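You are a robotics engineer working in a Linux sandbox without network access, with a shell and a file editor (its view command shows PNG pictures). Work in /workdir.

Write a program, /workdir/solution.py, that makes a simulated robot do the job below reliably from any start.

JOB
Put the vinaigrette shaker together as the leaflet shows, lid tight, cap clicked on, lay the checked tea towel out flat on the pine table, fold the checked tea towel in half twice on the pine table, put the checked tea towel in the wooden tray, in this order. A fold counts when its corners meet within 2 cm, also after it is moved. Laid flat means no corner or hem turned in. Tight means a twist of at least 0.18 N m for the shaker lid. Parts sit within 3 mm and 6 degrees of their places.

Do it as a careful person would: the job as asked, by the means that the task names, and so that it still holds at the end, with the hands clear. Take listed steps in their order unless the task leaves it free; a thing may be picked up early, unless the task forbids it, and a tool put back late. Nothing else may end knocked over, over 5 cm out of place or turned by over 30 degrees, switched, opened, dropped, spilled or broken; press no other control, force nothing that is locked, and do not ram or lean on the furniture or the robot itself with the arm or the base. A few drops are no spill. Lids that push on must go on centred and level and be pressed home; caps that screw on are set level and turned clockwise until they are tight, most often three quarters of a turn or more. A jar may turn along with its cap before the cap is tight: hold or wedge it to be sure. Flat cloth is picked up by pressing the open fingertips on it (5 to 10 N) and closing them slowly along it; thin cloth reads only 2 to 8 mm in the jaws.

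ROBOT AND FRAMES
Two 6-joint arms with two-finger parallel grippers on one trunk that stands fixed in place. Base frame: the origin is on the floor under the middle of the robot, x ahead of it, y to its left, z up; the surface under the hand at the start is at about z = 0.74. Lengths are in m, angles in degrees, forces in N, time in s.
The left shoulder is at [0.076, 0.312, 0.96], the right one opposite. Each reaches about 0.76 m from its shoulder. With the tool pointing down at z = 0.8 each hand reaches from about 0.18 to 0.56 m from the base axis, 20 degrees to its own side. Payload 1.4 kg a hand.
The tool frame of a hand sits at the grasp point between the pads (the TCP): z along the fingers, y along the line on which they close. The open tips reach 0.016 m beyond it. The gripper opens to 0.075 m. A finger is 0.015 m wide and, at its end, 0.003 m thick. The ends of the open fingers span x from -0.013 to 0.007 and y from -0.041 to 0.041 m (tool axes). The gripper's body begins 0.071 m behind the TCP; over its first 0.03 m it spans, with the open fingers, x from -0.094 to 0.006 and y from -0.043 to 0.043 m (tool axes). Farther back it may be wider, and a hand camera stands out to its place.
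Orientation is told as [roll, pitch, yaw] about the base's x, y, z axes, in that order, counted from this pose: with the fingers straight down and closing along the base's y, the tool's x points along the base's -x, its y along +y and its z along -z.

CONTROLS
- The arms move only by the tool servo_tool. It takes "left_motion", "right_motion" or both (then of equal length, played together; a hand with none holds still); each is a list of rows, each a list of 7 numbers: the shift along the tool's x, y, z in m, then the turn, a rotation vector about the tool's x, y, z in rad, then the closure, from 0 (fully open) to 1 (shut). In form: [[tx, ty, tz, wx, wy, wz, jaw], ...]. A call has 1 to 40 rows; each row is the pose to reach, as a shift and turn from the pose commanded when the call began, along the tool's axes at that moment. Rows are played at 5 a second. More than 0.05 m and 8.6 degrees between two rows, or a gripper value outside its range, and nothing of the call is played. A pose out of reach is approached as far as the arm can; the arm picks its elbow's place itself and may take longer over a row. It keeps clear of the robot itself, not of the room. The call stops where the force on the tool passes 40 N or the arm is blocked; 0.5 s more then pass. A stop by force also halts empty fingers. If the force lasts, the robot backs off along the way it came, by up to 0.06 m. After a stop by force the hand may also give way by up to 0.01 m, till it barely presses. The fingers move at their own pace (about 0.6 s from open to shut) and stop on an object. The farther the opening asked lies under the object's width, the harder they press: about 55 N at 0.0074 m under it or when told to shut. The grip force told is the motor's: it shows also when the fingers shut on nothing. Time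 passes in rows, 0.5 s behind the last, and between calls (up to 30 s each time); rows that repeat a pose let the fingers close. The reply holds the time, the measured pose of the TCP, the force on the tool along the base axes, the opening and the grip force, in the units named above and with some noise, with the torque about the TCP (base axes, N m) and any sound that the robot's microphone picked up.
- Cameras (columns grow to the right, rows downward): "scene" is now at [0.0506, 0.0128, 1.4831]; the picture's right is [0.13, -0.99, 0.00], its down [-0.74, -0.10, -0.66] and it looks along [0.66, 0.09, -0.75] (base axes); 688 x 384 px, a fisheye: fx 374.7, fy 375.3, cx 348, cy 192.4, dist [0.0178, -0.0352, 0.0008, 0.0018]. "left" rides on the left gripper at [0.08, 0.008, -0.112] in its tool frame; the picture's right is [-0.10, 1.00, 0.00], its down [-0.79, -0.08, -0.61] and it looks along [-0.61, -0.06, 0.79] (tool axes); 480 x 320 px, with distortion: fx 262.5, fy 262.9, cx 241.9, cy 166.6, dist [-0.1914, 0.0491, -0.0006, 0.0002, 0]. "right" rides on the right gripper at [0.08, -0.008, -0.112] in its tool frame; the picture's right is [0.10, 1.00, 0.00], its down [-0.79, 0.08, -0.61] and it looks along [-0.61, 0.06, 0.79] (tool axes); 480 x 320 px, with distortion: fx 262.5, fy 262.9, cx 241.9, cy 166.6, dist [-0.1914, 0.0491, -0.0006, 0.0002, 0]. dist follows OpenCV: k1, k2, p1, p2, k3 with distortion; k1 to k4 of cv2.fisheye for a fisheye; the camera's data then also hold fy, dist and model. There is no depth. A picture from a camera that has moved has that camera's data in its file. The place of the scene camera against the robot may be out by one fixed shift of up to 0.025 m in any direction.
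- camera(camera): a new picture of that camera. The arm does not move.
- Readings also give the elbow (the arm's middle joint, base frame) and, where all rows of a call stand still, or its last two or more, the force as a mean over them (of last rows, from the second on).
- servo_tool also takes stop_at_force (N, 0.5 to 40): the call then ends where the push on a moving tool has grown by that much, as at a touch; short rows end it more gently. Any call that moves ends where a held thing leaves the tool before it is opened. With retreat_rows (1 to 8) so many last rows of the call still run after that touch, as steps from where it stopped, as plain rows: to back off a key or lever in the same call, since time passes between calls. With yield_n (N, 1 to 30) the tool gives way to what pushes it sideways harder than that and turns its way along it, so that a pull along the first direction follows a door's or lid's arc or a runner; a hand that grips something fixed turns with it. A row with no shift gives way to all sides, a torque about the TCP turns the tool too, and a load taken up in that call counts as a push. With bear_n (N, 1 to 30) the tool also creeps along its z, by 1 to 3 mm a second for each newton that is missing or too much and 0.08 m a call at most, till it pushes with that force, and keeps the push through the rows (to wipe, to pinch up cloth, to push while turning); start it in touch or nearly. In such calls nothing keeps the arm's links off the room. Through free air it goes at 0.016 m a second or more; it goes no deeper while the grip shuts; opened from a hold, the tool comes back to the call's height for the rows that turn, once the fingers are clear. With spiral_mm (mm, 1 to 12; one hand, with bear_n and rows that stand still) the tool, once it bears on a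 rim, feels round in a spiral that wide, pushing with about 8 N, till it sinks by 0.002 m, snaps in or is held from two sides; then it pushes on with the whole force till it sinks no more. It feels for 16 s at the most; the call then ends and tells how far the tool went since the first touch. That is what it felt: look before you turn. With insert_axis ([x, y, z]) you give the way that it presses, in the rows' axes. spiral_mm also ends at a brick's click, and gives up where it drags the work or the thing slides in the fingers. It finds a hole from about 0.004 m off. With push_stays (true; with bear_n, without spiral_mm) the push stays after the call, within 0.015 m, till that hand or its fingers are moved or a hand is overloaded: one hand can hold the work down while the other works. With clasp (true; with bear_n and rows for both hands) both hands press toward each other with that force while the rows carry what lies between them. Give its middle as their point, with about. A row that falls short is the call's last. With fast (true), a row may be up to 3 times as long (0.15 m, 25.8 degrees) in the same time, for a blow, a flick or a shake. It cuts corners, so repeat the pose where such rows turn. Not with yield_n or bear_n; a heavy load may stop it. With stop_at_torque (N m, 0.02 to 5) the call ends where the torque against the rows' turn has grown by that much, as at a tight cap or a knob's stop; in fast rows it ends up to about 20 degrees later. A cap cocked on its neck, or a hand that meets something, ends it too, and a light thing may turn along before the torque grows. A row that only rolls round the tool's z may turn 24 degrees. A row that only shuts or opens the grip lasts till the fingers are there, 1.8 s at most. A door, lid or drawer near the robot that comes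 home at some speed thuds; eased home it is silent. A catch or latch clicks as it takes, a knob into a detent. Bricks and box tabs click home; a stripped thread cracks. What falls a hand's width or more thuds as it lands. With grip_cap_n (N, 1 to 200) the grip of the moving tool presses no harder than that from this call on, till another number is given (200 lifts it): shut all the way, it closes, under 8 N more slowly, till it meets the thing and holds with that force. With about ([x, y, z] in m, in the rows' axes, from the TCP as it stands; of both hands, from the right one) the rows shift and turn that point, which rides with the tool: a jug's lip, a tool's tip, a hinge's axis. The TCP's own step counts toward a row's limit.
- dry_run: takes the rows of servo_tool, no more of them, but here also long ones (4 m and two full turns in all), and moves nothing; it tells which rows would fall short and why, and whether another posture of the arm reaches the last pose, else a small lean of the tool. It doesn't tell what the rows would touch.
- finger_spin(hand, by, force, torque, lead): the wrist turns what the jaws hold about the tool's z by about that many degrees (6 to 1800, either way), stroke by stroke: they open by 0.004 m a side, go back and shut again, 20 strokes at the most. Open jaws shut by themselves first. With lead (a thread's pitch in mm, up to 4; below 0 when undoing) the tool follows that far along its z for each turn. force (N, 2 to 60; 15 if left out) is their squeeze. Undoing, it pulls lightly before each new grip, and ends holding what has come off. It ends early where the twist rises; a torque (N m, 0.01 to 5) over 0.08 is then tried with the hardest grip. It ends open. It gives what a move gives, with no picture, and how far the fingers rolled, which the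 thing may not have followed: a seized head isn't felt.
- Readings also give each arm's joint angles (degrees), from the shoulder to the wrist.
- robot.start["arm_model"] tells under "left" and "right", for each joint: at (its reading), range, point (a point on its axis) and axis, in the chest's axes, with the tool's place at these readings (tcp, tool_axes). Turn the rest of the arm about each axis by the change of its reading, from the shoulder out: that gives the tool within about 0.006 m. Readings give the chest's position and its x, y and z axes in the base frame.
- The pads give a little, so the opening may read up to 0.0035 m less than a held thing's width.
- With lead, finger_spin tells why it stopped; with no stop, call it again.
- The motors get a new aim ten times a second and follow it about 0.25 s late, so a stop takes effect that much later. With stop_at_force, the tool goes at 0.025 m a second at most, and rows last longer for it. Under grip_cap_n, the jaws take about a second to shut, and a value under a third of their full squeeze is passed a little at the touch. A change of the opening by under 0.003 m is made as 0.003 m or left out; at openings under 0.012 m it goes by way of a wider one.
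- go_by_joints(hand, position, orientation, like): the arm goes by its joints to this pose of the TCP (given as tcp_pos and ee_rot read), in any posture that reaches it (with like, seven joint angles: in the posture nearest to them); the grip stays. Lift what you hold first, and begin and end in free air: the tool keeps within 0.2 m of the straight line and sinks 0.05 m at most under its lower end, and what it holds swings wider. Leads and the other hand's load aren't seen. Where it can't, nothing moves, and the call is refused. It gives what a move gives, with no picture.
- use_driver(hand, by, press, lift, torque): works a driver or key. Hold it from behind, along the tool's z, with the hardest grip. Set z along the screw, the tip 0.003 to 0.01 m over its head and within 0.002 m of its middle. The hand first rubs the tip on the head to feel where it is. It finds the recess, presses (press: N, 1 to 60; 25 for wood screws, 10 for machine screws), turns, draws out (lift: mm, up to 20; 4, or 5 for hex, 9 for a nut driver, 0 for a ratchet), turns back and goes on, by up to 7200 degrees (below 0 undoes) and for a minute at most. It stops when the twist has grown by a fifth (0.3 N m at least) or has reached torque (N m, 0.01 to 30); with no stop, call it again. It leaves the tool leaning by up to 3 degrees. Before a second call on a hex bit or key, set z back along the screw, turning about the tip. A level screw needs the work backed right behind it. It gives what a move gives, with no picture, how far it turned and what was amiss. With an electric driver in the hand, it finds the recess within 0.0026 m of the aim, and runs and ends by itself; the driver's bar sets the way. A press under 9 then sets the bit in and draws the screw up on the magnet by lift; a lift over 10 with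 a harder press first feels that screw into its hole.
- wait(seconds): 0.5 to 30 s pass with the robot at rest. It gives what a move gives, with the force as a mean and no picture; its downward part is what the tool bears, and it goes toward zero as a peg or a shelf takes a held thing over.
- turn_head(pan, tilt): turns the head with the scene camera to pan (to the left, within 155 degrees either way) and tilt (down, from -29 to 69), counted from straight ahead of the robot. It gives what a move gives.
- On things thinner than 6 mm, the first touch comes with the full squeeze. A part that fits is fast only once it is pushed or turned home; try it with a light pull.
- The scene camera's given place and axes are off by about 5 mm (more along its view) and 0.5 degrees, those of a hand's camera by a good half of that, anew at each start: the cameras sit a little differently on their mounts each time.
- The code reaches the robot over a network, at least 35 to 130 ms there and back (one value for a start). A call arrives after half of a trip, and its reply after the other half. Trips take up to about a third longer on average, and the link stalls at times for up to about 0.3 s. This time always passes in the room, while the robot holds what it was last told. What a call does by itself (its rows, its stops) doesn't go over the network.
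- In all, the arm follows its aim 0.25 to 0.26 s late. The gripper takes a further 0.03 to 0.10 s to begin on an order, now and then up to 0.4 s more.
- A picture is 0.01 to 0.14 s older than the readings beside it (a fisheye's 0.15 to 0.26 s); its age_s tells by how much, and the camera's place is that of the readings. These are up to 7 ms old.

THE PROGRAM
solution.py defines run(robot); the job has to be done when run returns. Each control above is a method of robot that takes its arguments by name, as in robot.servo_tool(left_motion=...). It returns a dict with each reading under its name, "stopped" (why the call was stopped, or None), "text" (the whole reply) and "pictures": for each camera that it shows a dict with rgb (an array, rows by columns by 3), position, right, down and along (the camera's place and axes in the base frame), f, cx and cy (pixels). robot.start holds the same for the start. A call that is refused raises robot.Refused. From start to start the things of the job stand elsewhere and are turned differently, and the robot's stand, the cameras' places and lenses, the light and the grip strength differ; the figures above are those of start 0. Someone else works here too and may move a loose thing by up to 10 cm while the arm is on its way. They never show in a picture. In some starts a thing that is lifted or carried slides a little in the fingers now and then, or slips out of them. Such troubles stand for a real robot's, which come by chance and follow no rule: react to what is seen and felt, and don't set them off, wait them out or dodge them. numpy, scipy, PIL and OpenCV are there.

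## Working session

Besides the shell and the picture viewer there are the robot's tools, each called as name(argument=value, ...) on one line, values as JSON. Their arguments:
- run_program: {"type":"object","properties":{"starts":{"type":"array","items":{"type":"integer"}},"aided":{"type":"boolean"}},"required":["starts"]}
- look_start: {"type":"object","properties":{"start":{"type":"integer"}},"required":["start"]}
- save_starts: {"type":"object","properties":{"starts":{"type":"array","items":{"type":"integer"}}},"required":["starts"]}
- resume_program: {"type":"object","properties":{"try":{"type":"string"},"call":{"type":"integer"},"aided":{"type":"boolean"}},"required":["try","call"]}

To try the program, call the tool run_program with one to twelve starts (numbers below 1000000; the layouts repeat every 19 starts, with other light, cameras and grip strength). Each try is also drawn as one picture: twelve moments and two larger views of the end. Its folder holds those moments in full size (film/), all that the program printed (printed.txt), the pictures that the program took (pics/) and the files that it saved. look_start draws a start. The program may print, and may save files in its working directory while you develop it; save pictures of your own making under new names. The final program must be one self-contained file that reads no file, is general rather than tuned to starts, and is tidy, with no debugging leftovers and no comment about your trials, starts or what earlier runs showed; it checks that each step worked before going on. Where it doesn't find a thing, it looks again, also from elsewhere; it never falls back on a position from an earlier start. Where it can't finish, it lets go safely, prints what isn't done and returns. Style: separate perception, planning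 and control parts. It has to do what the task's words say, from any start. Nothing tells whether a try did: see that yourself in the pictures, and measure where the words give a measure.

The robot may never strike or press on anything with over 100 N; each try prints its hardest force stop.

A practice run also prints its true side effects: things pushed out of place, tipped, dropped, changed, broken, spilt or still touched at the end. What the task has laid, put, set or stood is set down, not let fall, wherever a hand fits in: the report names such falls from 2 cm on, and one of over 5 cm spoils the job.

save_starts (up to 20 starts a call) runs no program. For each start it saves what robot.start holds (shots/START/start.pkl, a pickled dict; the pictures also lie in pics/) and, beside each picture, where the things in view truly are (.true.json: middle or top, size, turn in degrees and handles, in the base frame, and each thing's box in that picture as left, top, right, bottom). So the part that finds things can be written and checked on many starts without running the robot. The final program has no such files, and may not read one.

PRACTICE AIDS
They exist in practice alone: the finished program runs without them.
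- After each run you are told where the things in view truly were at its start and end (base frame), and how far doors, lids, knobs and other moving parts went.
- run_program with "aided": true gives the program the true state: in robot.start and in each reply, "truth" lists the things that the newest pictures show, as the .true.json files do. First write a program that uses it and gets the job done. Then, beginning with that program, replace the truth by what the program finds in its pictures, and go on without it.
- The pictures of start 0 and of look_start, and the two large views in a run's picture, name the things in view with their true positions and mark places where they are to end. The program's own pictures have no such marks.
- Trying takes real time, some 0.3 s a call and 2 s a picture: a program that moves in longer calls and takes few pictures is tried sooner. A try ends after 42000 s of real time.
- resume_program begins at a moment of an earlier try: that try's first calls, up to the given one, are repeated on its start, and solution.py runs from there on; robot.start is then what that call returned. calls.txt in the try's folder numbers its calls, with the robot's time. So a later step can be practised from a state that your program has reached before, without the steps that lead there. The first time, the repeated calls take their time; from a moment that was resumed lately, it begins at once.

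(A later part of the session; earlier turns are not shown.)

```bash
cd /workdir/dev && ls && wc -l src/*.py && cat src/60_towel.py
```

```text
a.py
a1.py
a2.py
a3.py
a4.py
a5.py
a6.py
b.py
base0.py
base1.py
base2.py
build.py
c1.py
c2.py
c3.py
c4.py
c5.py
c6.py
cam.py
corners.pkl
d1.py
d2.py
d3.py
d4.py
d5.py
d6.py
d7.py
d8.py
d9.py
data.py
dbg.py
dry.pkl
e1.py
e2.py
e3.py
e4.py
e5.py
e6.py
e7.py
e8.py
ed.py
env.py
err.pkl
err_005_start17.pkl
err_005_start3.pkl
fake.py
fk.py
fk2.py
kin.py
layouts.pkl
mk.sh
mont.py
o1.py
o2.py
o3.py
ortho.py
overviews.pkl
p0.py
p1.py
p10.py
p11.py
p12.py
p2.py
p3.py
p4.py
p5.py
p6.py
p7.py
p8.py
p9.py
pairs.pkl
q1.py
q2.py
q3.py
q4.py
q5.py
q6.py
r1.py
r2.py
replay.py
s1.py
s2.py
src
src_bak_038
src_bak_064
src_bak_074
src_bak_101
src_bak_101b
src_bak_103
t.sh
t1.py
t2.py
t3.py
t4.py
t5.py
t6.py
t7.py
t8.py
t9.py
tr.sh
uvs.py
v1.py
v2.py
v3.py
v4.py
v5.py
v6.py
v7.py
v8.py
v9.py
w1.py
w2.py
x1.py
x10.py
x11.py
x12.py
x13.py
x14.py
x15.py
x2.py
x3.py
x4.py
x5.py
x6.py
x7.py
x8.py
x9.py
xd.py
xf.py
xg.py
xh.py
xi.py
xj.py
xk.py
xl.py
xm.py
xn.py
xo.py
xp.py
xs.py
xt.py
xu.py
xv.py
y0.py
y1.py
z.py
z2.py
zz.sh
   216 src/10_geometry.py
   257 src/20_view.py
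   104 src/22_calibration.py
    69 src/23_layout.py
   364 src/24_parts.py
   221 src/26_cloth.py
   314 src/30_planning.py
   213 src/32_cloth_planning.py
   275 src/40_control.py
    37 src/50_job.py
   358 src/52_shaker.py
   449 src/60_towel.py
  2877 total


def fingertips(arm):
    return arm.pose.to_base(TIPS)


class ClothHandler:
    """Pinches, carries and lets go of cloth."""

    EMPTY = 0.0008

    def __init__(self, rig, layout, parts):
        self.rig, self.layout = rig, layout
        self.room = Room(layout, parts, heap=False)
        self.grips = {}

    def survey(self):
        return Cloth(self.rig.look(), self.layout)

    def glance(self, arm, point):
        return Cloth(self.rig.look(arm), self.layout, patch(point))

    def hover(self, poses):
        """Brings the open hands over {arm: Pose}, to where their cameras have a good view."""
        self.rig.follow({arm: [overhead(arm, pose.shifted(vec(0, 0.06 * arm.side, 0))), overhead(arm, pose, pose.p[2] + 0.065)]
                         for arm, pose in poses.items()}, hold=3, gap=WIDEST, grip_cap_n=200)

    def press(self, poses, force):
        """Sets the fingertips down at {arm: Pose}. Returns how far over these they came to rest."""
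        pushes, low = dict.fromkeys(poses, 0.0), {arm: pose.raised(0.004) for arm, pose in poses.items()}
        self.rig.straight(low, pace=0.006, free=False)
        for _ in range(7):
            light = [arm for arm in poses if arm.force[2] < force - 2]
            if not light:
                break
            for arm in light:
                pushes[arm] += min(force - arm.force[2], 4 if arm.force[2] < 3 else 7)
            self.rig.follow({arm: [low[arm]] for arm in light}, least=2, push={arm: -UP * pushes[arm] for arm in light}, free=False)
        trace("pressed", [(mm(a.pose.p - p.p), round(a.force[2], 1)) for a, p in poses.items()])  #DBG
        return {arm: arm.pose.p[2] - pose.p[2] for arm, pose in poses.items()}

    def press_on(self, poses, gap, force, within=0.0025):
        """The same for open hands that hover, and are first brought to within so much of their places."""
        high = {arm: pose.raised(0.02) for arm, pose in poses.items()}
        self.rig.straight(high, pace=0.015, gap=gap)
        self.rig.settle(high, within=within, tries=4)
        return self.press(poses, force)

    def level(self, arms, gap):
        """Tips the pressing hands till both fingers of each bear."""
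        bounds, last = {arm: [-math.inf, math.inf] for arm in arms}, dict.fromkeys(arms, 0)
        log = {arm: [] for arm in arms}  #DBG
        for _ in range(9):
            goals = {}
            for arm in arms:
                axes, roll = arm.pose.R, math.degrees(arm.pose.R[2, 1])
                lever = (arm.torque - np.cross(axes @ TIPS, arm.force)) @ unit(np.cross(axes[:, 1], UP)) / max(arm.force[2], 3)
                log[arm].append(mm(lever))  #DBG
                if abs(lever) > 0.22 * gap:
                    way, bounds[arm][int(lever < 0)] = np.sign(lever), roll
                    step = np.clip((bounds[arm][int(lever > 0)] - roll) * way / 2, 0.2, 0.8 * min(2 * abs(lever) / gap, 1) ** 2 + 0.1)
                    goals[arm], last[arm] = rolled(arm.target, way * (step + 0.3 * (way != last[arm]))), way
            if not goals:
                break
            self.rig.nudge(goals)
        trace("level", list(log.values()))  #DBG

    def work_jaws(self, goals, gap, rows):
        """Opens or shuts the fingers on cloth while the hands go to {arm: Pose}.

        Cloth that gives in the jaws ends a call as if it had been dropped, so the call is taken up again.
        """
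        push = {arm: arm.load for arm in goals}
        for _ in range(4):
            with contextlib.suppress(Dropped):
                return self.rig.follow({arm: [pose] for arm, pose in goals.items()}, gap=gap, push=push, least=rows, hold=3, free=False)
            for arm in goals:
                arm.gap, rows = arm.opening, 4

    def pinch(self, inwards, sags, advance=0.0):
        """Shuts the pressing fingers along the cloth and lifts them clear.

        {arm: bearing} leads into the cloth; the hands may advance that way as they shut.
        """
        self.work_jaws({arm: arm.target.shifted(heading(inward) * advance) for arm, inward in inwards.items()}, 0, rows=8)
        self.rig.straight({arm: arm.pose.raised(0.006) for arm in inwards}, pace=0.01)
        self.grips.update({arm: Grip(station_of(arm), inward, sags[arm]) for arm, inward in inwards.items()})
        trace("pinched", [(a.name, a.opening, round(yaw_of(a.pose)), round(angle_between(a.pose.R[:, 2], -UP)), towel_held(a)) for a in inwards])  #DBG
        self.check_grips()

    def check_grips(self):
        for arm in self.grips:
            if arm.opening < self.EMPTY:
                raise Dropped(f"the {arm.name} hand has no hold on the towel")

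    def carry(self, ways, pace=0.025, **options):
        """Takes the fingertips together along {arm: [Station]}, and goes on if the cloth only gave in the jaws."""
        routes = plan_carry(self.rig.arms, ways)
        trace("carry", round(min(arm_gap(self.rig.arms, dict(zip(routes, ps))) for ps in zip(*routes.values())), 3), [(max(round(angle_between(p.R[:, 2], -UP)) for p in r), round(angle_between(r[-1].R[:, 2], -UP)), round(yaw_of(r[-1])), round(1000 * norm(r[-1].to_base(TIPS) - ways[a][-1].point))) for a, r in routes.items()])  #DBG
        for _ in range(3):
            with contextlib.suppress(Dropped):
                self.rig.follow(routes, pace=pace, **options)
                break
            self.check_grips()
            reached = np.argmin(sum(norm(np.array([pose.p for pose in route]) - arm.pose.p) for arm, route in routes.items()))
            routes = {arm: route[reached:] for arm, route in routes.items()}
        self.check_grips()

    def release(self, *arms, gap=0.045):
        """Opens the fingers and takes them up over everything."""
        for arm in arms:
            self.grips.pop(arm, None)
        self.work_jaws({arm: arm.target for arm in arms}, gap, rows=5)
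        self.rig.straight({arm: overhead(arm, arm.target, arm.target.p[2] + 0.05) for arm in arms}, pace=0.012, hold=0)
        self.rig.straight({arm: overhead(arm, arm.target.shifted(vec(0, 0.04 * arm.side, 0))) for arm in arms}, hold=0)

    def put_down(self, *arms):
        """Lowers what the hands hold onto whatever lies under them and lets go."""
        heights = ndimage.maximum_filter(self.layout.heights * ~self.layout.leaflet, 19)
        stations = {arm: station_of(arm) for arm in arms}
        for station in stations.values():
            station.point[2] = TABLE + 0.018 + self.layout.at(station.point[None], heights)[0]
        self.rig.follow(plan_carry(self.rig.arms, {arm: [station] for arm, station in stations.items()}), pace=0.02)
        self.release(*arms)

    def free_hands(self):
        """Sets the towel down in the middle of the bare pine, if it is held, and parks the hands."""
        self.grips = {arm: grip for arm, grip in self.grips.items() if arm.opening >= self.EMPTY}
        with contextlib.suppress(Trouble):
            if idle := [arm for arm in self.rig.arms if arm not in self.grips]:
                self.release(*idle)
                park(self.rig, *idle)
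            if self.grips:
                self.carry(plan_setting_down(self.layout, {arm: station_of(arm) for arm in self.grips}))
                self.put_down(*self.grips)
        if self.grips:
            self.release(*self.grips)
        park(self.rig)


class Spreader(ClothHandler):
    """Opens the towel out and lays it flat, with a long hem toward the robot.

    `side` tells in which direction the hands go as they lay cloth down, or which long hem is meant.
    """

    AWAY, BACK = 1, -1
    INSET, PULL = 0.02, 3

    def __init__(self, rig, layout, parts):
        super().__init__(rig, layout, parts)
        self.place = plan_spread(layout)
        self.depths = 0.195, self.place.centre[0] + room_beyond(layout, self.place)

    @staticmethod
    def gap_for(corner):
        return 0.042 if corner.sound else 0.052

    def corner_pose(self, arm, corner, facing, inset=INSET):
        """The pose astride a corner, as near to its tip as the hand can get; or None."""
        poses = (plan_pinch(self.rig.arms, arm, corner.tip + corner.inward * (inset + deeper), astride(corner, facing),
                            self.room, self.gap_for(corner)) for deeper in (0, 0.012, 0.025))
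        return next(filter(None, poses), None)

    def take_corners(self, corners, facing, inset=INSET):
        """Pinches {arm: Corner}, after a close look at each. A hand that misses tries again, farther in."""
        poses = {arm: self.corner_pose(arm, corner, facing, inset) for arm, corner in corners.items()}
        if None in poses.values():
            raise Trouble("a corner of the towel is out of reach")
        self.hover(poses)
        for arm, corner in corners.items():
            cloth = self.glance(arm, corner.tip)
            seen = cloth.corner_near(corner, 0.025) or cloth.corner_toward(-corner.inward, corner.tip, 0.07)
            trace("corner", arm.name, round(corner.angle), corner.sound, seen and (round(seen.angle), mm(seen.tip - corner.tip), near_truth(seen.tip)))  #DBG
            if seen is None:
                raise Trouble("the towel is not where it was")
            corners = {**corners, arm: replace(corner, tip=seen.tip, inward=seen.inward if seen.angle < 110 else corner.inward)}
            poses[arm] = self.corner_pose(arm, corners[arm], facing, inset) or poses[arm]
        gap = max(map(self.gap_for, corners.values()))
        sags = self.press_on(poses, gap, 8)
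        self.level([arm for arm in corners if corners[arm].sound], gap)
        try:
            self.pinch({arm: bearing(corner.inward) for arm, corner in corners.items()}, sags)
        except Dropped:
            if inset > self.INSET + 0.012:
                raise
            missed = {arm: corner for arm, corner in corners.items() if arm.opening < self.EMPTY}
            self.release(*missed)
            self.take_corners(missed, facing, inset + 0.007)

    def span(self):
        return norm(fingertips(self.rig.left) - fingertips(self.rig.right))

    def station(self, arm, along, height, span, trailing):
        """A hand's station over the towel's place. Its corner points at the other's, and `trailing` degrees away from the robot."""
        station = self.grips[arm].station(self.place.at(along, arm.side * span / 2, TABLE + height), self.place.yaw - arm.side * (90 - trailing))
        return Station(vec(np.clip(station.point[0], *self.depths), station.point[1:]), np.clip(station.yaw, -95, 95), UPRIGHT)

    def pull(self, force):
        return {arm: heading(self.place.yaw + 90 * arm.side) * force for arm in self.rig.arms}

    def abreast(self, stations, span, trailing, pull=0, **options):
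        """Takes both hands, `span` apart, through (along, height) stations."""
        self.carry({arm: [self.station(arm, *station, span, trailing) for station in stations] for arm in self.rig.arms},
                   push=self.pull(pull), **options)

    def stretch(self, station, trailing):
        """Lifts the towel and moves the hands apart till it holds them back. Returns its length between them."""
        span = self.span() - 0.015
        self.carry({arm: [replace(station_of(arm), point=at_height(fingertips(arm), max(fingertips(arm)[2], TABLE + 0.12)))]
                    for arm in self.rig.arms}, hold=0)
        for wanted in np.arange(span, 0.68, 0.02):
            self.abreast([station], wanted, trailing, free=wanted == span)
            tension = -np.mean([arm.force @ way for arm, way in self.pull(1).items()])
            if tension > self.PULL and wanted > span:
                trace("stretched", span, wanted, self.span(), tension, towel_truth(self.rig.look() and None))  #DBG
                return self.span() - 0.001 * (tension - self.PULL)
        raise Dropped("the towel does not come taut between the hands")

    def trail(self):
        """Hangs the towel from the right hand and trails it over the table. Returns its lowest corner."""
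        right, y, lower = self.rig.right, min(self.place.centre[1] + 0.17, 0.07), 0
        start = station_of(right)
        self.carry({right: [replace(start, point=at_height(start.point, 0.9) + vec(0.2 * (0.4 - start.point[0]), 0, 0))]}, hold=0)
        for last in (False, False, True):
            self.carry({right: [Station(vec(0.42, y - 0.06, 1.12), 20, UPRIGHT), Station(vec(0.4, y, 1.37 - lower), 30, UPRIGHT)]}, hold=6)
            self.carry({right: [Station(vec(0.4, y - aside, z - lower), yaw, UPRIGHT)
                                for aside, z, yaw in ((0.1, 1.31, 0), (0.3, 1.17, -40), (0.52, 1.0, -70))]})
            tip = self.survey().corner_toward(heading(90))
            trace("trailed", tip and (tip.tip, round(tip.angle), near_truth(tip.tip)))  #DBG
            if tip is None:
                raise Dropped("the towel does not trail on the table")
            if (last or tip.angle < 115) and self.corner_pose(self.rig.left, tip, False):
                return tip
            lower = np.clip(lower + 0.9 * (y - 0.2 - tip.tip[1]), 0, 0.14)
        raise Trouble("the towel's lowest corner is out of reach")

    def show(self, side):
        """Lays out the towel, which hangs doubled between the hands, so that the corner of one half shows."""
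        way = [(side * along - 0.008, height) for along, height in ((-0.165, 0.35), (-0.02, 0.225), (0.06, 0.16), (0.133, 0.08))]
        self.abreast(way, self.stretch(way[0], 0) - 0.004, 0, 1)
        cloth = self.survey()
        trace("shown", side, [(round(c.angle), c.sound, mm(norm(c.tip - fingertips(self.rig.right))), near_truth(c.tip, 0.03)) for c in cloth.corners if c.tip[0] * side < 0.4 * side])  #DBG
        return cloth

    def open_out(self, cloth):
        """From any heap: hangs the towel by a corner, takes the lowest one too, and shows a third.

        If the first was a sound one, the left hand takes the other end of its long hem and the towel is laid out.
        """
        left, right = self.rig.arms
        first = next((corner for corner in first_corners(cloth) if self.corner_pose(right, corner, False)), None)
        if first is None:
            raise Trouble("the towel is out of reach")
        self.take_corners({right: first}, False if first.sound else None)
        self.take_corners({left: self.trail()}, False)
        for side in (self.AWAY, self.BACK)[:1 + first.sound]:
            corner = end_of_long_hem(self.show(side), fingertips(right), fingertips(left))
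            if corner and first.sound:
                self.put_down(left)
                self.take_corners({left: corner}, side == self.BACK)
                return self.lay_out(-side)
        self.put_down(left, right)

    def hem(self, cloth, side):
        """The corners, by hand, at the ends of a long hem; None unless both are sound."""
        corners = {arm: cloth.corner_toward(heading(self.place.yaw + arm.side * (90 - 45 * side))) for arm in self.rig.arms}
        if not all(corner and corner.sound for corner in corners.values()) or len(cloth.top.points) < 35:
            return None
        length = norm(np.subtract(*(cloth.top.spot(corner.tip) for corner in corners.values())))
        across = corners[self.rig.left].tip - corners[self.rig.right].tip
        trace("hem", side, mm(length), mm(norm(across)), round(bearing(across)), [(round(c.angle), near_truth(c.tip)) for c in corners.values()])  #DBG
        return corners if 12 * CHECK < length < 13.2 * CHECK and abs(bearing(across) - 90) < 30 else None

    def lay_out(self, side):
        """Hangs the towel from the held hem and lays it out.

        The fingers open while they press on the cloth, which flattens the ridges that they had pinched up.
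        """
        arms, drop, trailing = self.rig.arms, self.place.size[0] - 0.02, -45 * side
        *way, end = [(side * (self.place.size[0] / 2 - 0.014 + ahead), height) for ahead, height in laying(drop)]
        span = self.stretch((way[0][0] + 0.05 * side, drop + 0.05), trailing)
        self.abreast(way[:1], span, trailing, self.PULL, hold=8)
        spy("hang")  #DBG
        ends = {arm: plan_landing(arms, arm, self.station(arm, *end, span, trailing), self.room) for arm in arms}
        self.carry({arm: [replace(self.station(arm, *station, span, trailing), lean=ends[arm].lean) for station in way[1:]] + [ends[arm]]
                    for arm in arms}, 0.016, push=self.pull(self.PULL))
        spy("landed", *arms)  #DBG
        self.press({arm: arm.target.raised(-end[1]) for arm in arms}, 7)
        self.work_jaws({arm: arm.target for arm in arms}, 0.05, rows=8)
        self.rig.relax(*arms)
        self.release(*arms, gap=0.05)

    def flat(self, cloth):
        """The towel as a Sheet if it lies flat and within reach for folding, or else None."""
        if len(cloth.top.points) < 60:
            return None
        sheet = Sheet(cloth, self.place.yaw)
        trace("flat?", len(sheet.weave.points), mm(sheet.size), mm(sheet.raggedness()), [int(c.sound) for c in cloth.corners], round(sheet.yaw), mm(sheet.at(-sheet.size[0] / 2, 0)[0]), *sides(), level=0)  #DBG
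        whole = sheet.raggedness() < 0.016 and (sheet.size > (0.345, 0.48)).all()
        return sheet if whole and sheet.at(-sheet.size[0] / 2, 0)[0] > NEAREST_HEM - 0.008 and abs(sheet.yaw) < 15 else None

    def spread(self, rounds=12):
        """Lays the towel out till it lies flat, and returns it as a Sheet."""
        cloth, side, passes = self.survey(), self.AWAY, 0
        for count in range(rounds):
            hems = ((each, self.hem(cloth, each)) for each in (-side, side) if passes < 3)
            side, corners = next(((each, hem) for each, hem in hems if hem), (self.BACK, None))
            passes = passes + 1 if corners else 0
            try:
                if corners:
                    self.take_corners(corners, side == self.AWAY)
                    self.lay_out(side)
                else:
                    self.open_out(cloth)
                park(self.rig)
            except Trouble as trouble:
                print(f"While laying the towel out: {trouble}.")
                trace("TROUBLE", trouble)  #DBG
                self.free_hands()
            cloth = self.survey()
            trace("laid", count, towel_truth()); mark(f"laid{count}", self)  #DBG
            if sheet := self.flat(cloth):
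                return sheet
        raise Trouble("the towel does not come to lie flat")


@dataclass
class Ridge:
    """Where a hand gathers a sheet to lift it by the middle: at which end of the new crease, how far in from the
    edge, and with its fingers pointing `pitch` degrees, give or take `leeway`, into the cloth."""
    end: int
    inset: float
    pitch: float = 0
    leeway: float = 22


class Folder(ClothHandler):
    """Halves the towel by lifting it along its middle, so that both halves hang, and laying it down again."""

    GAP = 0.056

    def take_ridges(self, sheet, axis, ridges, offset):
        """Pinches {arm: Ridge} on the line that halves this axis of the sheet, or runs `offset` beside that."""
        spots = {arm: np.roll((offset, ridge.end * sheet.size[1 - axis] / 2), axis) for arm, ridge in ridges.items()}
        inwards = {arm: sheet.yaw + 90 * (1 - axis) + 90 * (1 + ridge.end) for arm, ridge in ridges.items()}
        points = {arm: sheet.at(*spots[arm]) + heading(inwards[arm]) * ridge.inset for arm, ridge in ridges.items()}
        poses = {arm: plan_ridge(arm, points[arm], inwards[arm], self.room, self.GAP, ridge.pitch, ridge.leeway)
                 for arm, ridge in ridges.items()}
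        if None in poses.values():
            raise Trouble("the towel's middle is out of reach")
        for holder, (arm, pose) in itertools.product(self.grips, poses.items()):
            self.rig.straight({holder: giving_way(self.rig.arms, holder, arm, [pose, overhead(arm, pose, pose.p[2] + 0.065)])}, pace=0.012)
        self.hover(poses)
        for arm, ridge in ridges.items():
            cloth, inward = self.glance(arm, points[arm]), heading(inwards[arm])
            seen = sheet.seen_again(spots[arm], cloth)
            beyond = None if seen is None else cloth.edge_offset(seen, heading(inwards[arm] + 90), -inward, (-0.02, 0.02), 0.03)
            trace("ridge", arm.name, None if seen is None else mm(seen - sheet.at(*spots[arm])), beyond and mm(beyond))  #DBG
            if seen is None:
                raise Trouble("the towel is not where it was")
            poses[arm] = poses[arm].shifted(seen + inward * (ridge.inset - (beyond or 0)) - points[arm])
        sags = self.press_on(poses, self.GAP, 9, 0.0015)
        self.level(poses, self.GAP)
        spy("down", *poses); before = C(), {a: fingertips(a) for a in poses}  #DBG
        self.pinch(inwards, sags)
        trace("gathered", [(mm(before[1][a] - poses[a].to_base(TIPS)), mm(fingertips(a) - before[1][a])) for a in poses], mm((C() - before[0])[:, :2]))  #DBG

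    def lay_doubled(self, drop, crease, way, back):
        """Lifts the held middle till both halves hang, and lays them out along `way` with the crease ending at a place.

        At the end the fingers point `back` degrees backward.
        """
        arms, along = self.rig.arms, heading(way)
        starts = {arm: station_of(arm) for arm in arms}
        across = at_height(starts[arms[0]].point - starts[arms[1]].point, 0)
        span, stations = norm(across) + 0.004, laying(drop)
        for height, pace in ((0.03, 0.008), (stations[0][1], 0.02)):
            self.carry({arm: [replace(start, point=at_height(start.point, TABLE + height + self.grips[arm].sag) + unit(across) * arm.side * 0.002)]
                        for arm, start in starts.items()}, pace, hold=0, push={arm: unit(across) * arm.side * 4 for arm in arms})
        outward = {arm: heading(way + 90 * arm.side) for arm in arms}
        ways = {arm: [self.grips[arm].station(vec(crease, TABLE + height) + outward[arm] * span / 2 + along * ahead,
                                              way - 90 * arm.side, -along * back * max(1 - height / drop, 0))
                      for ahead, height in stations] for arm in arms}
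        pull = {arm: outward[arm] * 4 for arm in arms}
        self.carry({arm: ways[arm][:1] for arm in arms}, 0.02, hold=8, push=pull)
        spy("hanging", *arms); trace(*uv(way))  #DBG
        self.carry({arm: ways[arm][1:] for arm in arms}, 0.012, push=pull)
        self.rig.relax(*arms)
        self.release(*arms)
        park(self.rig)

    def fold_across(self, sheet, offset=0.0):
        """Brings the short hems together. They end on the right, the lower one jutting out a little."""
        self.take_ridges(sheet, 1, {self.rig.left: Ridge(-1, 0.012)}, offset)
        self.take_ridges(sheet, 1, {self.rig.right: Ridge(1, 0.012)}, offset)
        mark("held1", self)  #DBG
        self.lay_doubled(sheet.half(1) - self.GAP / 2, vec(0.41, min(lane(self.layout)[1] - 0.045, 0.08)), 80, 10)

    def fold_again(self, sheet, offset=0.0):
        """Halves the first crease. The right hand takes the two hems, pointing under the upper one."""
        self.take_ridges(sheet, 0, {self.rig.right: Ridge(-1, 0.011, 27, 6), self.rig.left: Ridge(1, 0.016, 10)}, offset)
        mark("held2", self)  #DBG
        self.lay_doubled(sheet.half(0) - self.GAP / 2, vec(0.47, np.clip(np.mean(lane(self.layout)) - 0.05, -0.18, -0.06)), -35, 22)


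class Stower(ClothHandler):
    """Moves the folded towel into the tray without letting it hang."""

    def turn_to_tray(self, sheet):
        """Presses on the towel and slides it to lie beside the tray, square to it. The sheet's axis runs to its crease."""
        right, tray = self.rig.right, self.layout.tray
        start, end = sheet.at(0, 0), tray.at(0, TRAY_SIZE[1] / 2 + 0.06 + sheet.half(0))
        turn = wrap(tray.yaw - 90 - sheet.yaw)
        poses = [tips_at(start + (end - start) * share, tool_axes(sheet.yaw + 90 + turn * share)) for share in np.linspace(0, 1, 9)]
        self.hover({right: poses[0]})
        sag = self.press_on({right: poses[0]}, WIDEST, 6, 0.005)[right]
        self.level([right], WIDEST)
        tilt = poses[0].R.T @ right.target.R
        self.rig.follow({right: [Pose(pose.p + UP * sag, pose.R @ tilt) for pose in poses[1:]]}, pace=0.012, push={right: -UP * 6})
        trace("slid", right.force)  #DBG
        self.rig.relax(right)
        self.release(right, gap=WIDEST)
        park(self.rig, right)

    def draw_in(self, sheet, lift=0.05, depth=0.03, gap=0.048):
        """Takes the towel by the middle of its crease and draws it low over the tray's wall.

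        One finger pins all layers while the other, on the table, pushes the crease up against it.
        """
        right, tray = self.rig.right, self.layout.tray
        crease, out = sheet.at(sheet.size[0] / 2, 0), heading(sheet.yaw)
        pose = plan_pinch(self.rig.arms, right, crease + out * (gap / 2 - depth), [(0, sheet.yaw + 90)], self.room, gap)
        if pose is None:
            raise Trouble("the towel's crease is out of reach")
        pose = pose.turned(rotation(np.cross(UP, out) * 4.5), pose.to_base(TIPS)).raised(0.002)
        self.hover({right: pose})
        beyond = self.glance(right, crease).edge_offset(crease, heading(sheet.yaw + 90), out, (-0.03, 0.03), 0.03)
        if beyond is None:
            raise Trouble("the towel is not where it was")
        sags = self.press_on({right: pose.shifted(out * beyond)}, gap, 9)
        self.level([right], gap)
        self.pinch({right: sheet.yaw + 180}, sags, gap / 2)
        wall, end = TRAY_SIZE[1] / 2, depth - 0.01 - sheet.half(0)
        way = [(wall + 0.04, 0.7 * lift), (wall, lift), (0.05, lift), (0, 0.8 * lift), (end, 0.018)]
        self.carry({right: [self.grips[right].station(tray.at(0, across, TABLE + height), tray.yaw + 90) for across, height in way]}, 0.012)
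        spy("in")  #DBG
        self.release(right, gap=0.035)
        park(self.rig, right)
```

```bash
cd /workdir/dev && cat src/40_control.py
```

```text
# ======================================================================================
# Control
# ======================================================================================

class Arm:
    """One arm: its calibration, its last reading, and the aim that its servo holds."""

    def __init__(self, name, start):
        self.name = name
        self.side = 1 if name == "left" else -1
        self.chain = Chain(self.side)
        self.errors = np.zeros(9)
        self.read(start)
        self.rated_mount = self.chain.forward(self.q).inverse().then(camera_pose(start["pictures"][name]))
        self.mount = self.rated_mount
        self.aim, self.goal = self.q.copy(), self.q.copy()
        self.course = np.zeros(6)
        self.trim = np.zeros((2, 6))
        self.unsure = np.ones(6, bool)
        self.gap = self.opening
        self.load = np.zeros(3)

    def read(self, reply):
        axes = Rotation.from_euler("xyz", reply[self.name + "_ee_rot"], degrees=True).as_matrix()
        self.q = self.chain.inverse(Pose(vec(reply[self.name + "_tcp_pos"]), axes @ FINGERS_DOWN))
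        self.force = vec(reply.get(self.name + "_mean force", reply[self.name + "_force"]))
        self.torque = vec(reply[self.name + "_torque"])
        self.opening = reply[self.name + "_opening"]

    @property
    def pose(self):
        return self.chain.true_pose(self.q, self.errors)

    @property
    def target(self):
        """The pose that the arm was last sent to."""
        return self.chain.true_pose(self.goal, self.errors)

    def joints_for(self, pose):
        return self.chain.reading_for(pose, self.errors)

    def margin(self, pose):
        return self.chain.margin(self.joints_for(pose))

    def outward(self, point):
        """The bearing of a point from this arm's base."""
        return bearing(point - self.chain.base)

    def lead(self, q, course):
        """What the aim has to be ahead by for joints that move the way of `course`."""
        trim = np.where(course > 0, self.trim[0], self.trim[1])
        return course * self.chain.play(q) + abs(course) * trim

    def learn(self, run_in):
        """After a move through free air, takes in how far the joints really trailed."""
        moved = (run_in * self.course > 0.5) & (abs(self.course) > 0.99)
        miss = np.where(moved, self.aim - self.q - self.lead(self.q, self.course), 0)
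        astray = self.unsure | (abs(miss) > 1)
        self.aim = self.aim - np.where(astray, miss, 0)
        for row, way in enumerate((self.course > 0, self.course < 0)):
            self.trim[row] = np.clip(self.trim[row] + np.where(way & ~astray, 0.7 * miss, 0), -1, 1)
        self.unsure &= ~moved

    def check_aim(self):
        """Long moves magnify small errors. Where the joints trail by more than friction explains, the aim is set right."""
        aim = self.q + self.lead(self.q, self.course) + self.chain.deflection(self.q, self.load)
        if abs(self.aim - aim).max() > 3 and norm(self.force + self.load) < 5:
            trace("aim", self.name, (self.aim - aim).round(1))  #DBG
            self.aim = aim
            self.unsure[:] = True

    def lose_aim(self):
        """The robot has set a new aim by itself: it is guessed from the force on the tool."""
        self.aim = self.q + self.chain.deflection(self.q, -self.force * (norm(self.force) > 4))
        self.goal = self.q.copy()
        self.course, self.load = np.zeros(6), np.zeros(3)
        self.unsure[:] = True


@dataclass
class Step:
    """One row for one arm: joint angles, the opening, and the force that the tool pushes with."""
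    q: np.ndarray
    gap: float
    push: np.ndarray


class Rig:
    """Moves the arms to true poses and takes pictures with true camera poses."""

    ROW_SHIFT, ROW_TURN = 0.048, 8.3

    def __init__(self, robot):
        self.robot = robot
        self.left, self.right = self.arms = Arm("left", robot.start), Arm("right", robot.start)
        self.scene_error = np.zeros(6)
        self.sounds = []
        RIG[0] = self  #DBG

    def other(self, arm):
        return self.left if arm is self.right else self.right

    def call(self, name, **arguments):
        reply = getattr(self.robot, name)(**arguments)
        for arm in self.arms:
            arm.read(reply)
        self.sounds += [line for line in reply["text"].splitlines() if line.startswith("heard")]
        return reply

    def look(self, arm=None):
        """A picture by this arm's camera, or by the scene camera."""
        name = arm.name if arm else "scene"
        picture = self.robot.camera(camera=name)["pictures"][name]
        if arm is None:
            return View(picture, corrected(camera_pose(picture), self.scene_error))
        arm.q = arm.chain.inverse(camera_pose(picture).then(arm.rated_mount.inverse()))
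        return View(picture, arm.pose.then(arm.mount), arm.q, arm.pose)

    def play(self, tracks, hold=2, free=True, **options):
        """Plays tracks of equal length, {arm: [Step]}. Tells whether a stop asked for in `options` came."""
        rows = {arm: self._rows(arm, steps + steps[-1:] * hold) for arm, steps in tracks.items()}
        rows = self._refined(rows)
        count = len(next(iter(rows.values()))) - 1
        for first in range(0, count, 40):
            batch = {arm: track[first:first + 41] for arm, track in rows.items()}
            motions = {arm.name + "_motion": self._relative(arm, track) for arm, track in batch.items()}
            for arm, track in batch.items():
                arm.aim, arm.course, step = track[-1]
                arm.goal, arm.gap, arm.load = step.q, step.gap, step.push
            if self._servo(list(batch), motions, options):
                return True
            for arm, track in batch.items():
                if free:
                    arm.check_aim()
                if "bear_n" in options:
                    arm.lose_aim()
                elif free and hold and first + 40 >= count and not arm.load.any() and norm(arm.force) < 4:
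                    arm.learn(arm.goal - track[max(len(track) - hold - 5, 0)][2].q)
        return False

    def _servo(self, arms, motions, options):
        reply = self.call("servo_tool", **motions, **options)
        stopped = reply["stopped"]
        if stopped or "out of reach" in reply["text"]:
            for arm in arms:
                arm.lose_aim()
        if max(map(float, re.findall(r"short by ([\d.]+) m", reply["text"])), default=0) > 0.012:
            raise Trouble("the arm fell short of its way")
        if stopped and "left the tool" in stopped:
            raise Dropped(stopped)
        if stopped and not {"stop_at_force", "stop_at_torque"} & set(options):
            raise Trouble(f"the arm was stopped: {stopped}")
        return bool(stopped)

    @staticmethod
    def _rows(arm, steps):
        """The aims that make the soft, sticky joints pass through the steps."""
        rows, course, last = [(arm.aim, arm.course, Step(arm.goal, arm.gap, arm.load))], arm.course, arm.goal
        for step in steps:
            course = np.clip(course + (step.q - last) / 0.06, -1, 1)
            last = step.q
            aim = step.q + arm.lead(step.q, course) + arm.chain.deflection(step.q, step.push)
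            rows.append((np.clip(aim, Chain.LOW + 0.5, Chain.HIGH - 0.5), course, step))
        return rows

    def _refined(self, rows):
        """Splits rows that are longer than the servo takes."""
        parts = 1
        for arm, track in rows.items():
            poses = [arm.chain.forward(row[0]) for row in track]
            sizes = [max(norm(b.p - a.p) / self.ROW_SHIFT, norm(rotvec_of(a.R.T @ b.R)) / self.ROW_TURN)
                     for a, b in zip(poses, poses[1:])]
            parts = np.maximum(parts, np.ceil(sizes)).astype(int)
        return {arm: track[:1] + [(a[0] + (b[0] - a[0]) * k / n, b[1], b[2])
                                  for a, b, n in zip(track, track[1:], parts) for k in range(1, n + 1)]
                for arm, track in rows.items()}

    def _relative(self, arm, track):
        origin = arm.chain.forward(track[0][0]).inverse()
        rows = []
        for aim, _, step in track[1:]:
            pose = origin.then(arm.chain.forward(aim))
            closure = min(max(1 - step.gap / WIDEST, 0), 1)
            rows.append(vec(pose.p, np.radians(rotvec_of(pose.R)), closure).tolist())
        return rows

    def follow(self, routes, pace=0.03, gap=None, push=None, least=1, **options):
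        """Takes the arms together along {arm: [Pose]}, by their joints from pose to pose."""
        knots = {}
        for arm, poses in routes.items():
            joints = [arm.joints_for(pose) for pose in poses]
            if min(arm.chain.margin(q) for q in joints) < 0:
                raise Trouble(f"a pose is out of the {arm.name} arm's reach")
            knots[arm] = np.array([arm.goal] + joints)
        lengths = np.max([[self._length(arm, a, b, pace) for a, b in zip(q, q[1:])]
                          for arm, q in knots.items()], axis=0)
        marks = np.r_[0, np.cumsum(lengths + 1e-6)]
        count = max(least, math.ceil(marks[-1]) + (marks[-1] > 2))
        shares = np.arange(1, count + 1) / count
        places = marks[-1] * (shares - 0.06 * np.sin(2 * np.pi * shares))
        tracks = {}
        for arm, q in knots.items():
            joints = np.array([np.interp(places, marks, column) for column in q.T]).T
            end_gap = arm.gap if gap is None else gap
            end_push = np.zeros(3) if push is None else push[arm]
            tracks[arm] = [Step(row, arm.gap + (end_gap - arm.gap) * share, arm.load + (end_push - arm.load) * share)
                           for row, share in zip(joints, shares)]
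        return self.play(tracks, **options)

    @staticmethod
    def _length(arm, a, b, pace):
        """The number of rows that the way between two postures takes."""
        poses = [arm.chain.forward(a + (b - a) * share) for share in (0, 0.5, 1)]
        return sum(max(norm(v.p - u.p) / pace, norm(rotvec_of(u.R.T @ v.R)) / 5.8) for u, v in zip(poses, poses[1:]))

    def straight(self, goals, **options):
        """Takes the tools together in straight lines to {arm: Pose}."""
        count = max(math.ceil(max(norm(pose.p - arm.target.p) / 0.02, norm(rotvec_of(arm.target.R.T @ pose.R)) / 8))
                    for arm, pose in goals.items()) or 1
        return self.follow({arm: [arm.target.toward(pose, k / count) for k in range(1, count + 1)]
                            for arm, pose in goals.items()}, **options)

    def settle(self, goals, within=0.001, tries=6, way=-UP):
        """Works off what friction has left between the tools and {arm: Pose}, across `way`.

        Tiny moves stick and slip, so the joints back off and ease in again, from the side that
        suits a further move along `way`.
        """
        for attempt in range(tries + 1):
            tracks = {}
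            for arm, pose in goals.items():
                wanted, error = arm.joints_for(pose), pose.p - arm.pose.p
                if norm(error - 0.7 * way * (error @ way)) > within * (1 + attempt / 8) or abs(wanted - arm.q).max() > 1:
                    run_in = wanted - arm.joints_for(pose.shifted(-0.008 * way))
                    run_in = np.where(run_in < -0.1, -1, 1) * np.clip(abs(run_in), 0.8, 2)
                    tracks[arm] = [Step(wanted - run_in * share, arm.gap, np.zeros(3))
                                   for share in (1.0, 1.1, 1.1, 1.1, 1.03, 0.55, 0.22, 0.07, 0)]
            trace("settle", [round(1000 * norm((pose.p - arm.pose.p)[:2]), 1) for arm, pose in goals.items()], level=2)  #DBG
            if not tracks or attempt == tries:
                break
            self.play(tracks)

    def nudge(self, goals):
        """Moves the aims of pressing tools a little, by just as much as takes their targets to {arm: Pose}."""
        motions = {}
        for arm, pose in goals.items():
            change = arm.joints_for(pose) - arm.goal
            track = [(arm.aim + change * share, arm.course, Step(arm.goal, arm.gap, arm.load)) for share in (0, 1, 1, 1, 1)]
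            arm.aim, arm.goal = arm.aim + change, arm.goal + change
            motions[arm.name + "_motion"] = self._relative(arm, track)
        self._servo(list(goals), motions, {})

    def grip(self, arms, gap, rows=1, hold=2, **options):
        """Sets the opening while the arms keep their aims."""
        motions = {}
        for arm in arms:
            gaps = np.linspace(arm.gap, gap, rows + 1)[1:].tolist() + [gap] * hold
            motions[arm.name + "_motion"] = [[0.0] * 6 + [min(max(1 - g / WIDEST, 0), 1)] for g in gaps]
            arm.gap = gap
        self._servo(arms, motions, options)

    def relax(self, *arms):
        """Stops pushing, where the tools are."""
        self.follow({arm: [arm.pose] for arm in arms}, least=3, free=False)

    def travel(self, arm, pose, height=OVERHEAD, **options):
        """Goes up, over everything at this height, and down to a pose; short ways stay as low as their ends."""
        if norm((pose.p - arm.target.p)[:2]) < 0.02:
            height = max(pose.p[2], arm.target.p[2])
        if arm.target.p[2] < height - 0.02:
            top = overhead(arm, arm.target, height)
            self.straight({arm: top}, hold=0)
        self.follow({arm: [overhead(arm, pose, height), pose]}, **options)
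```

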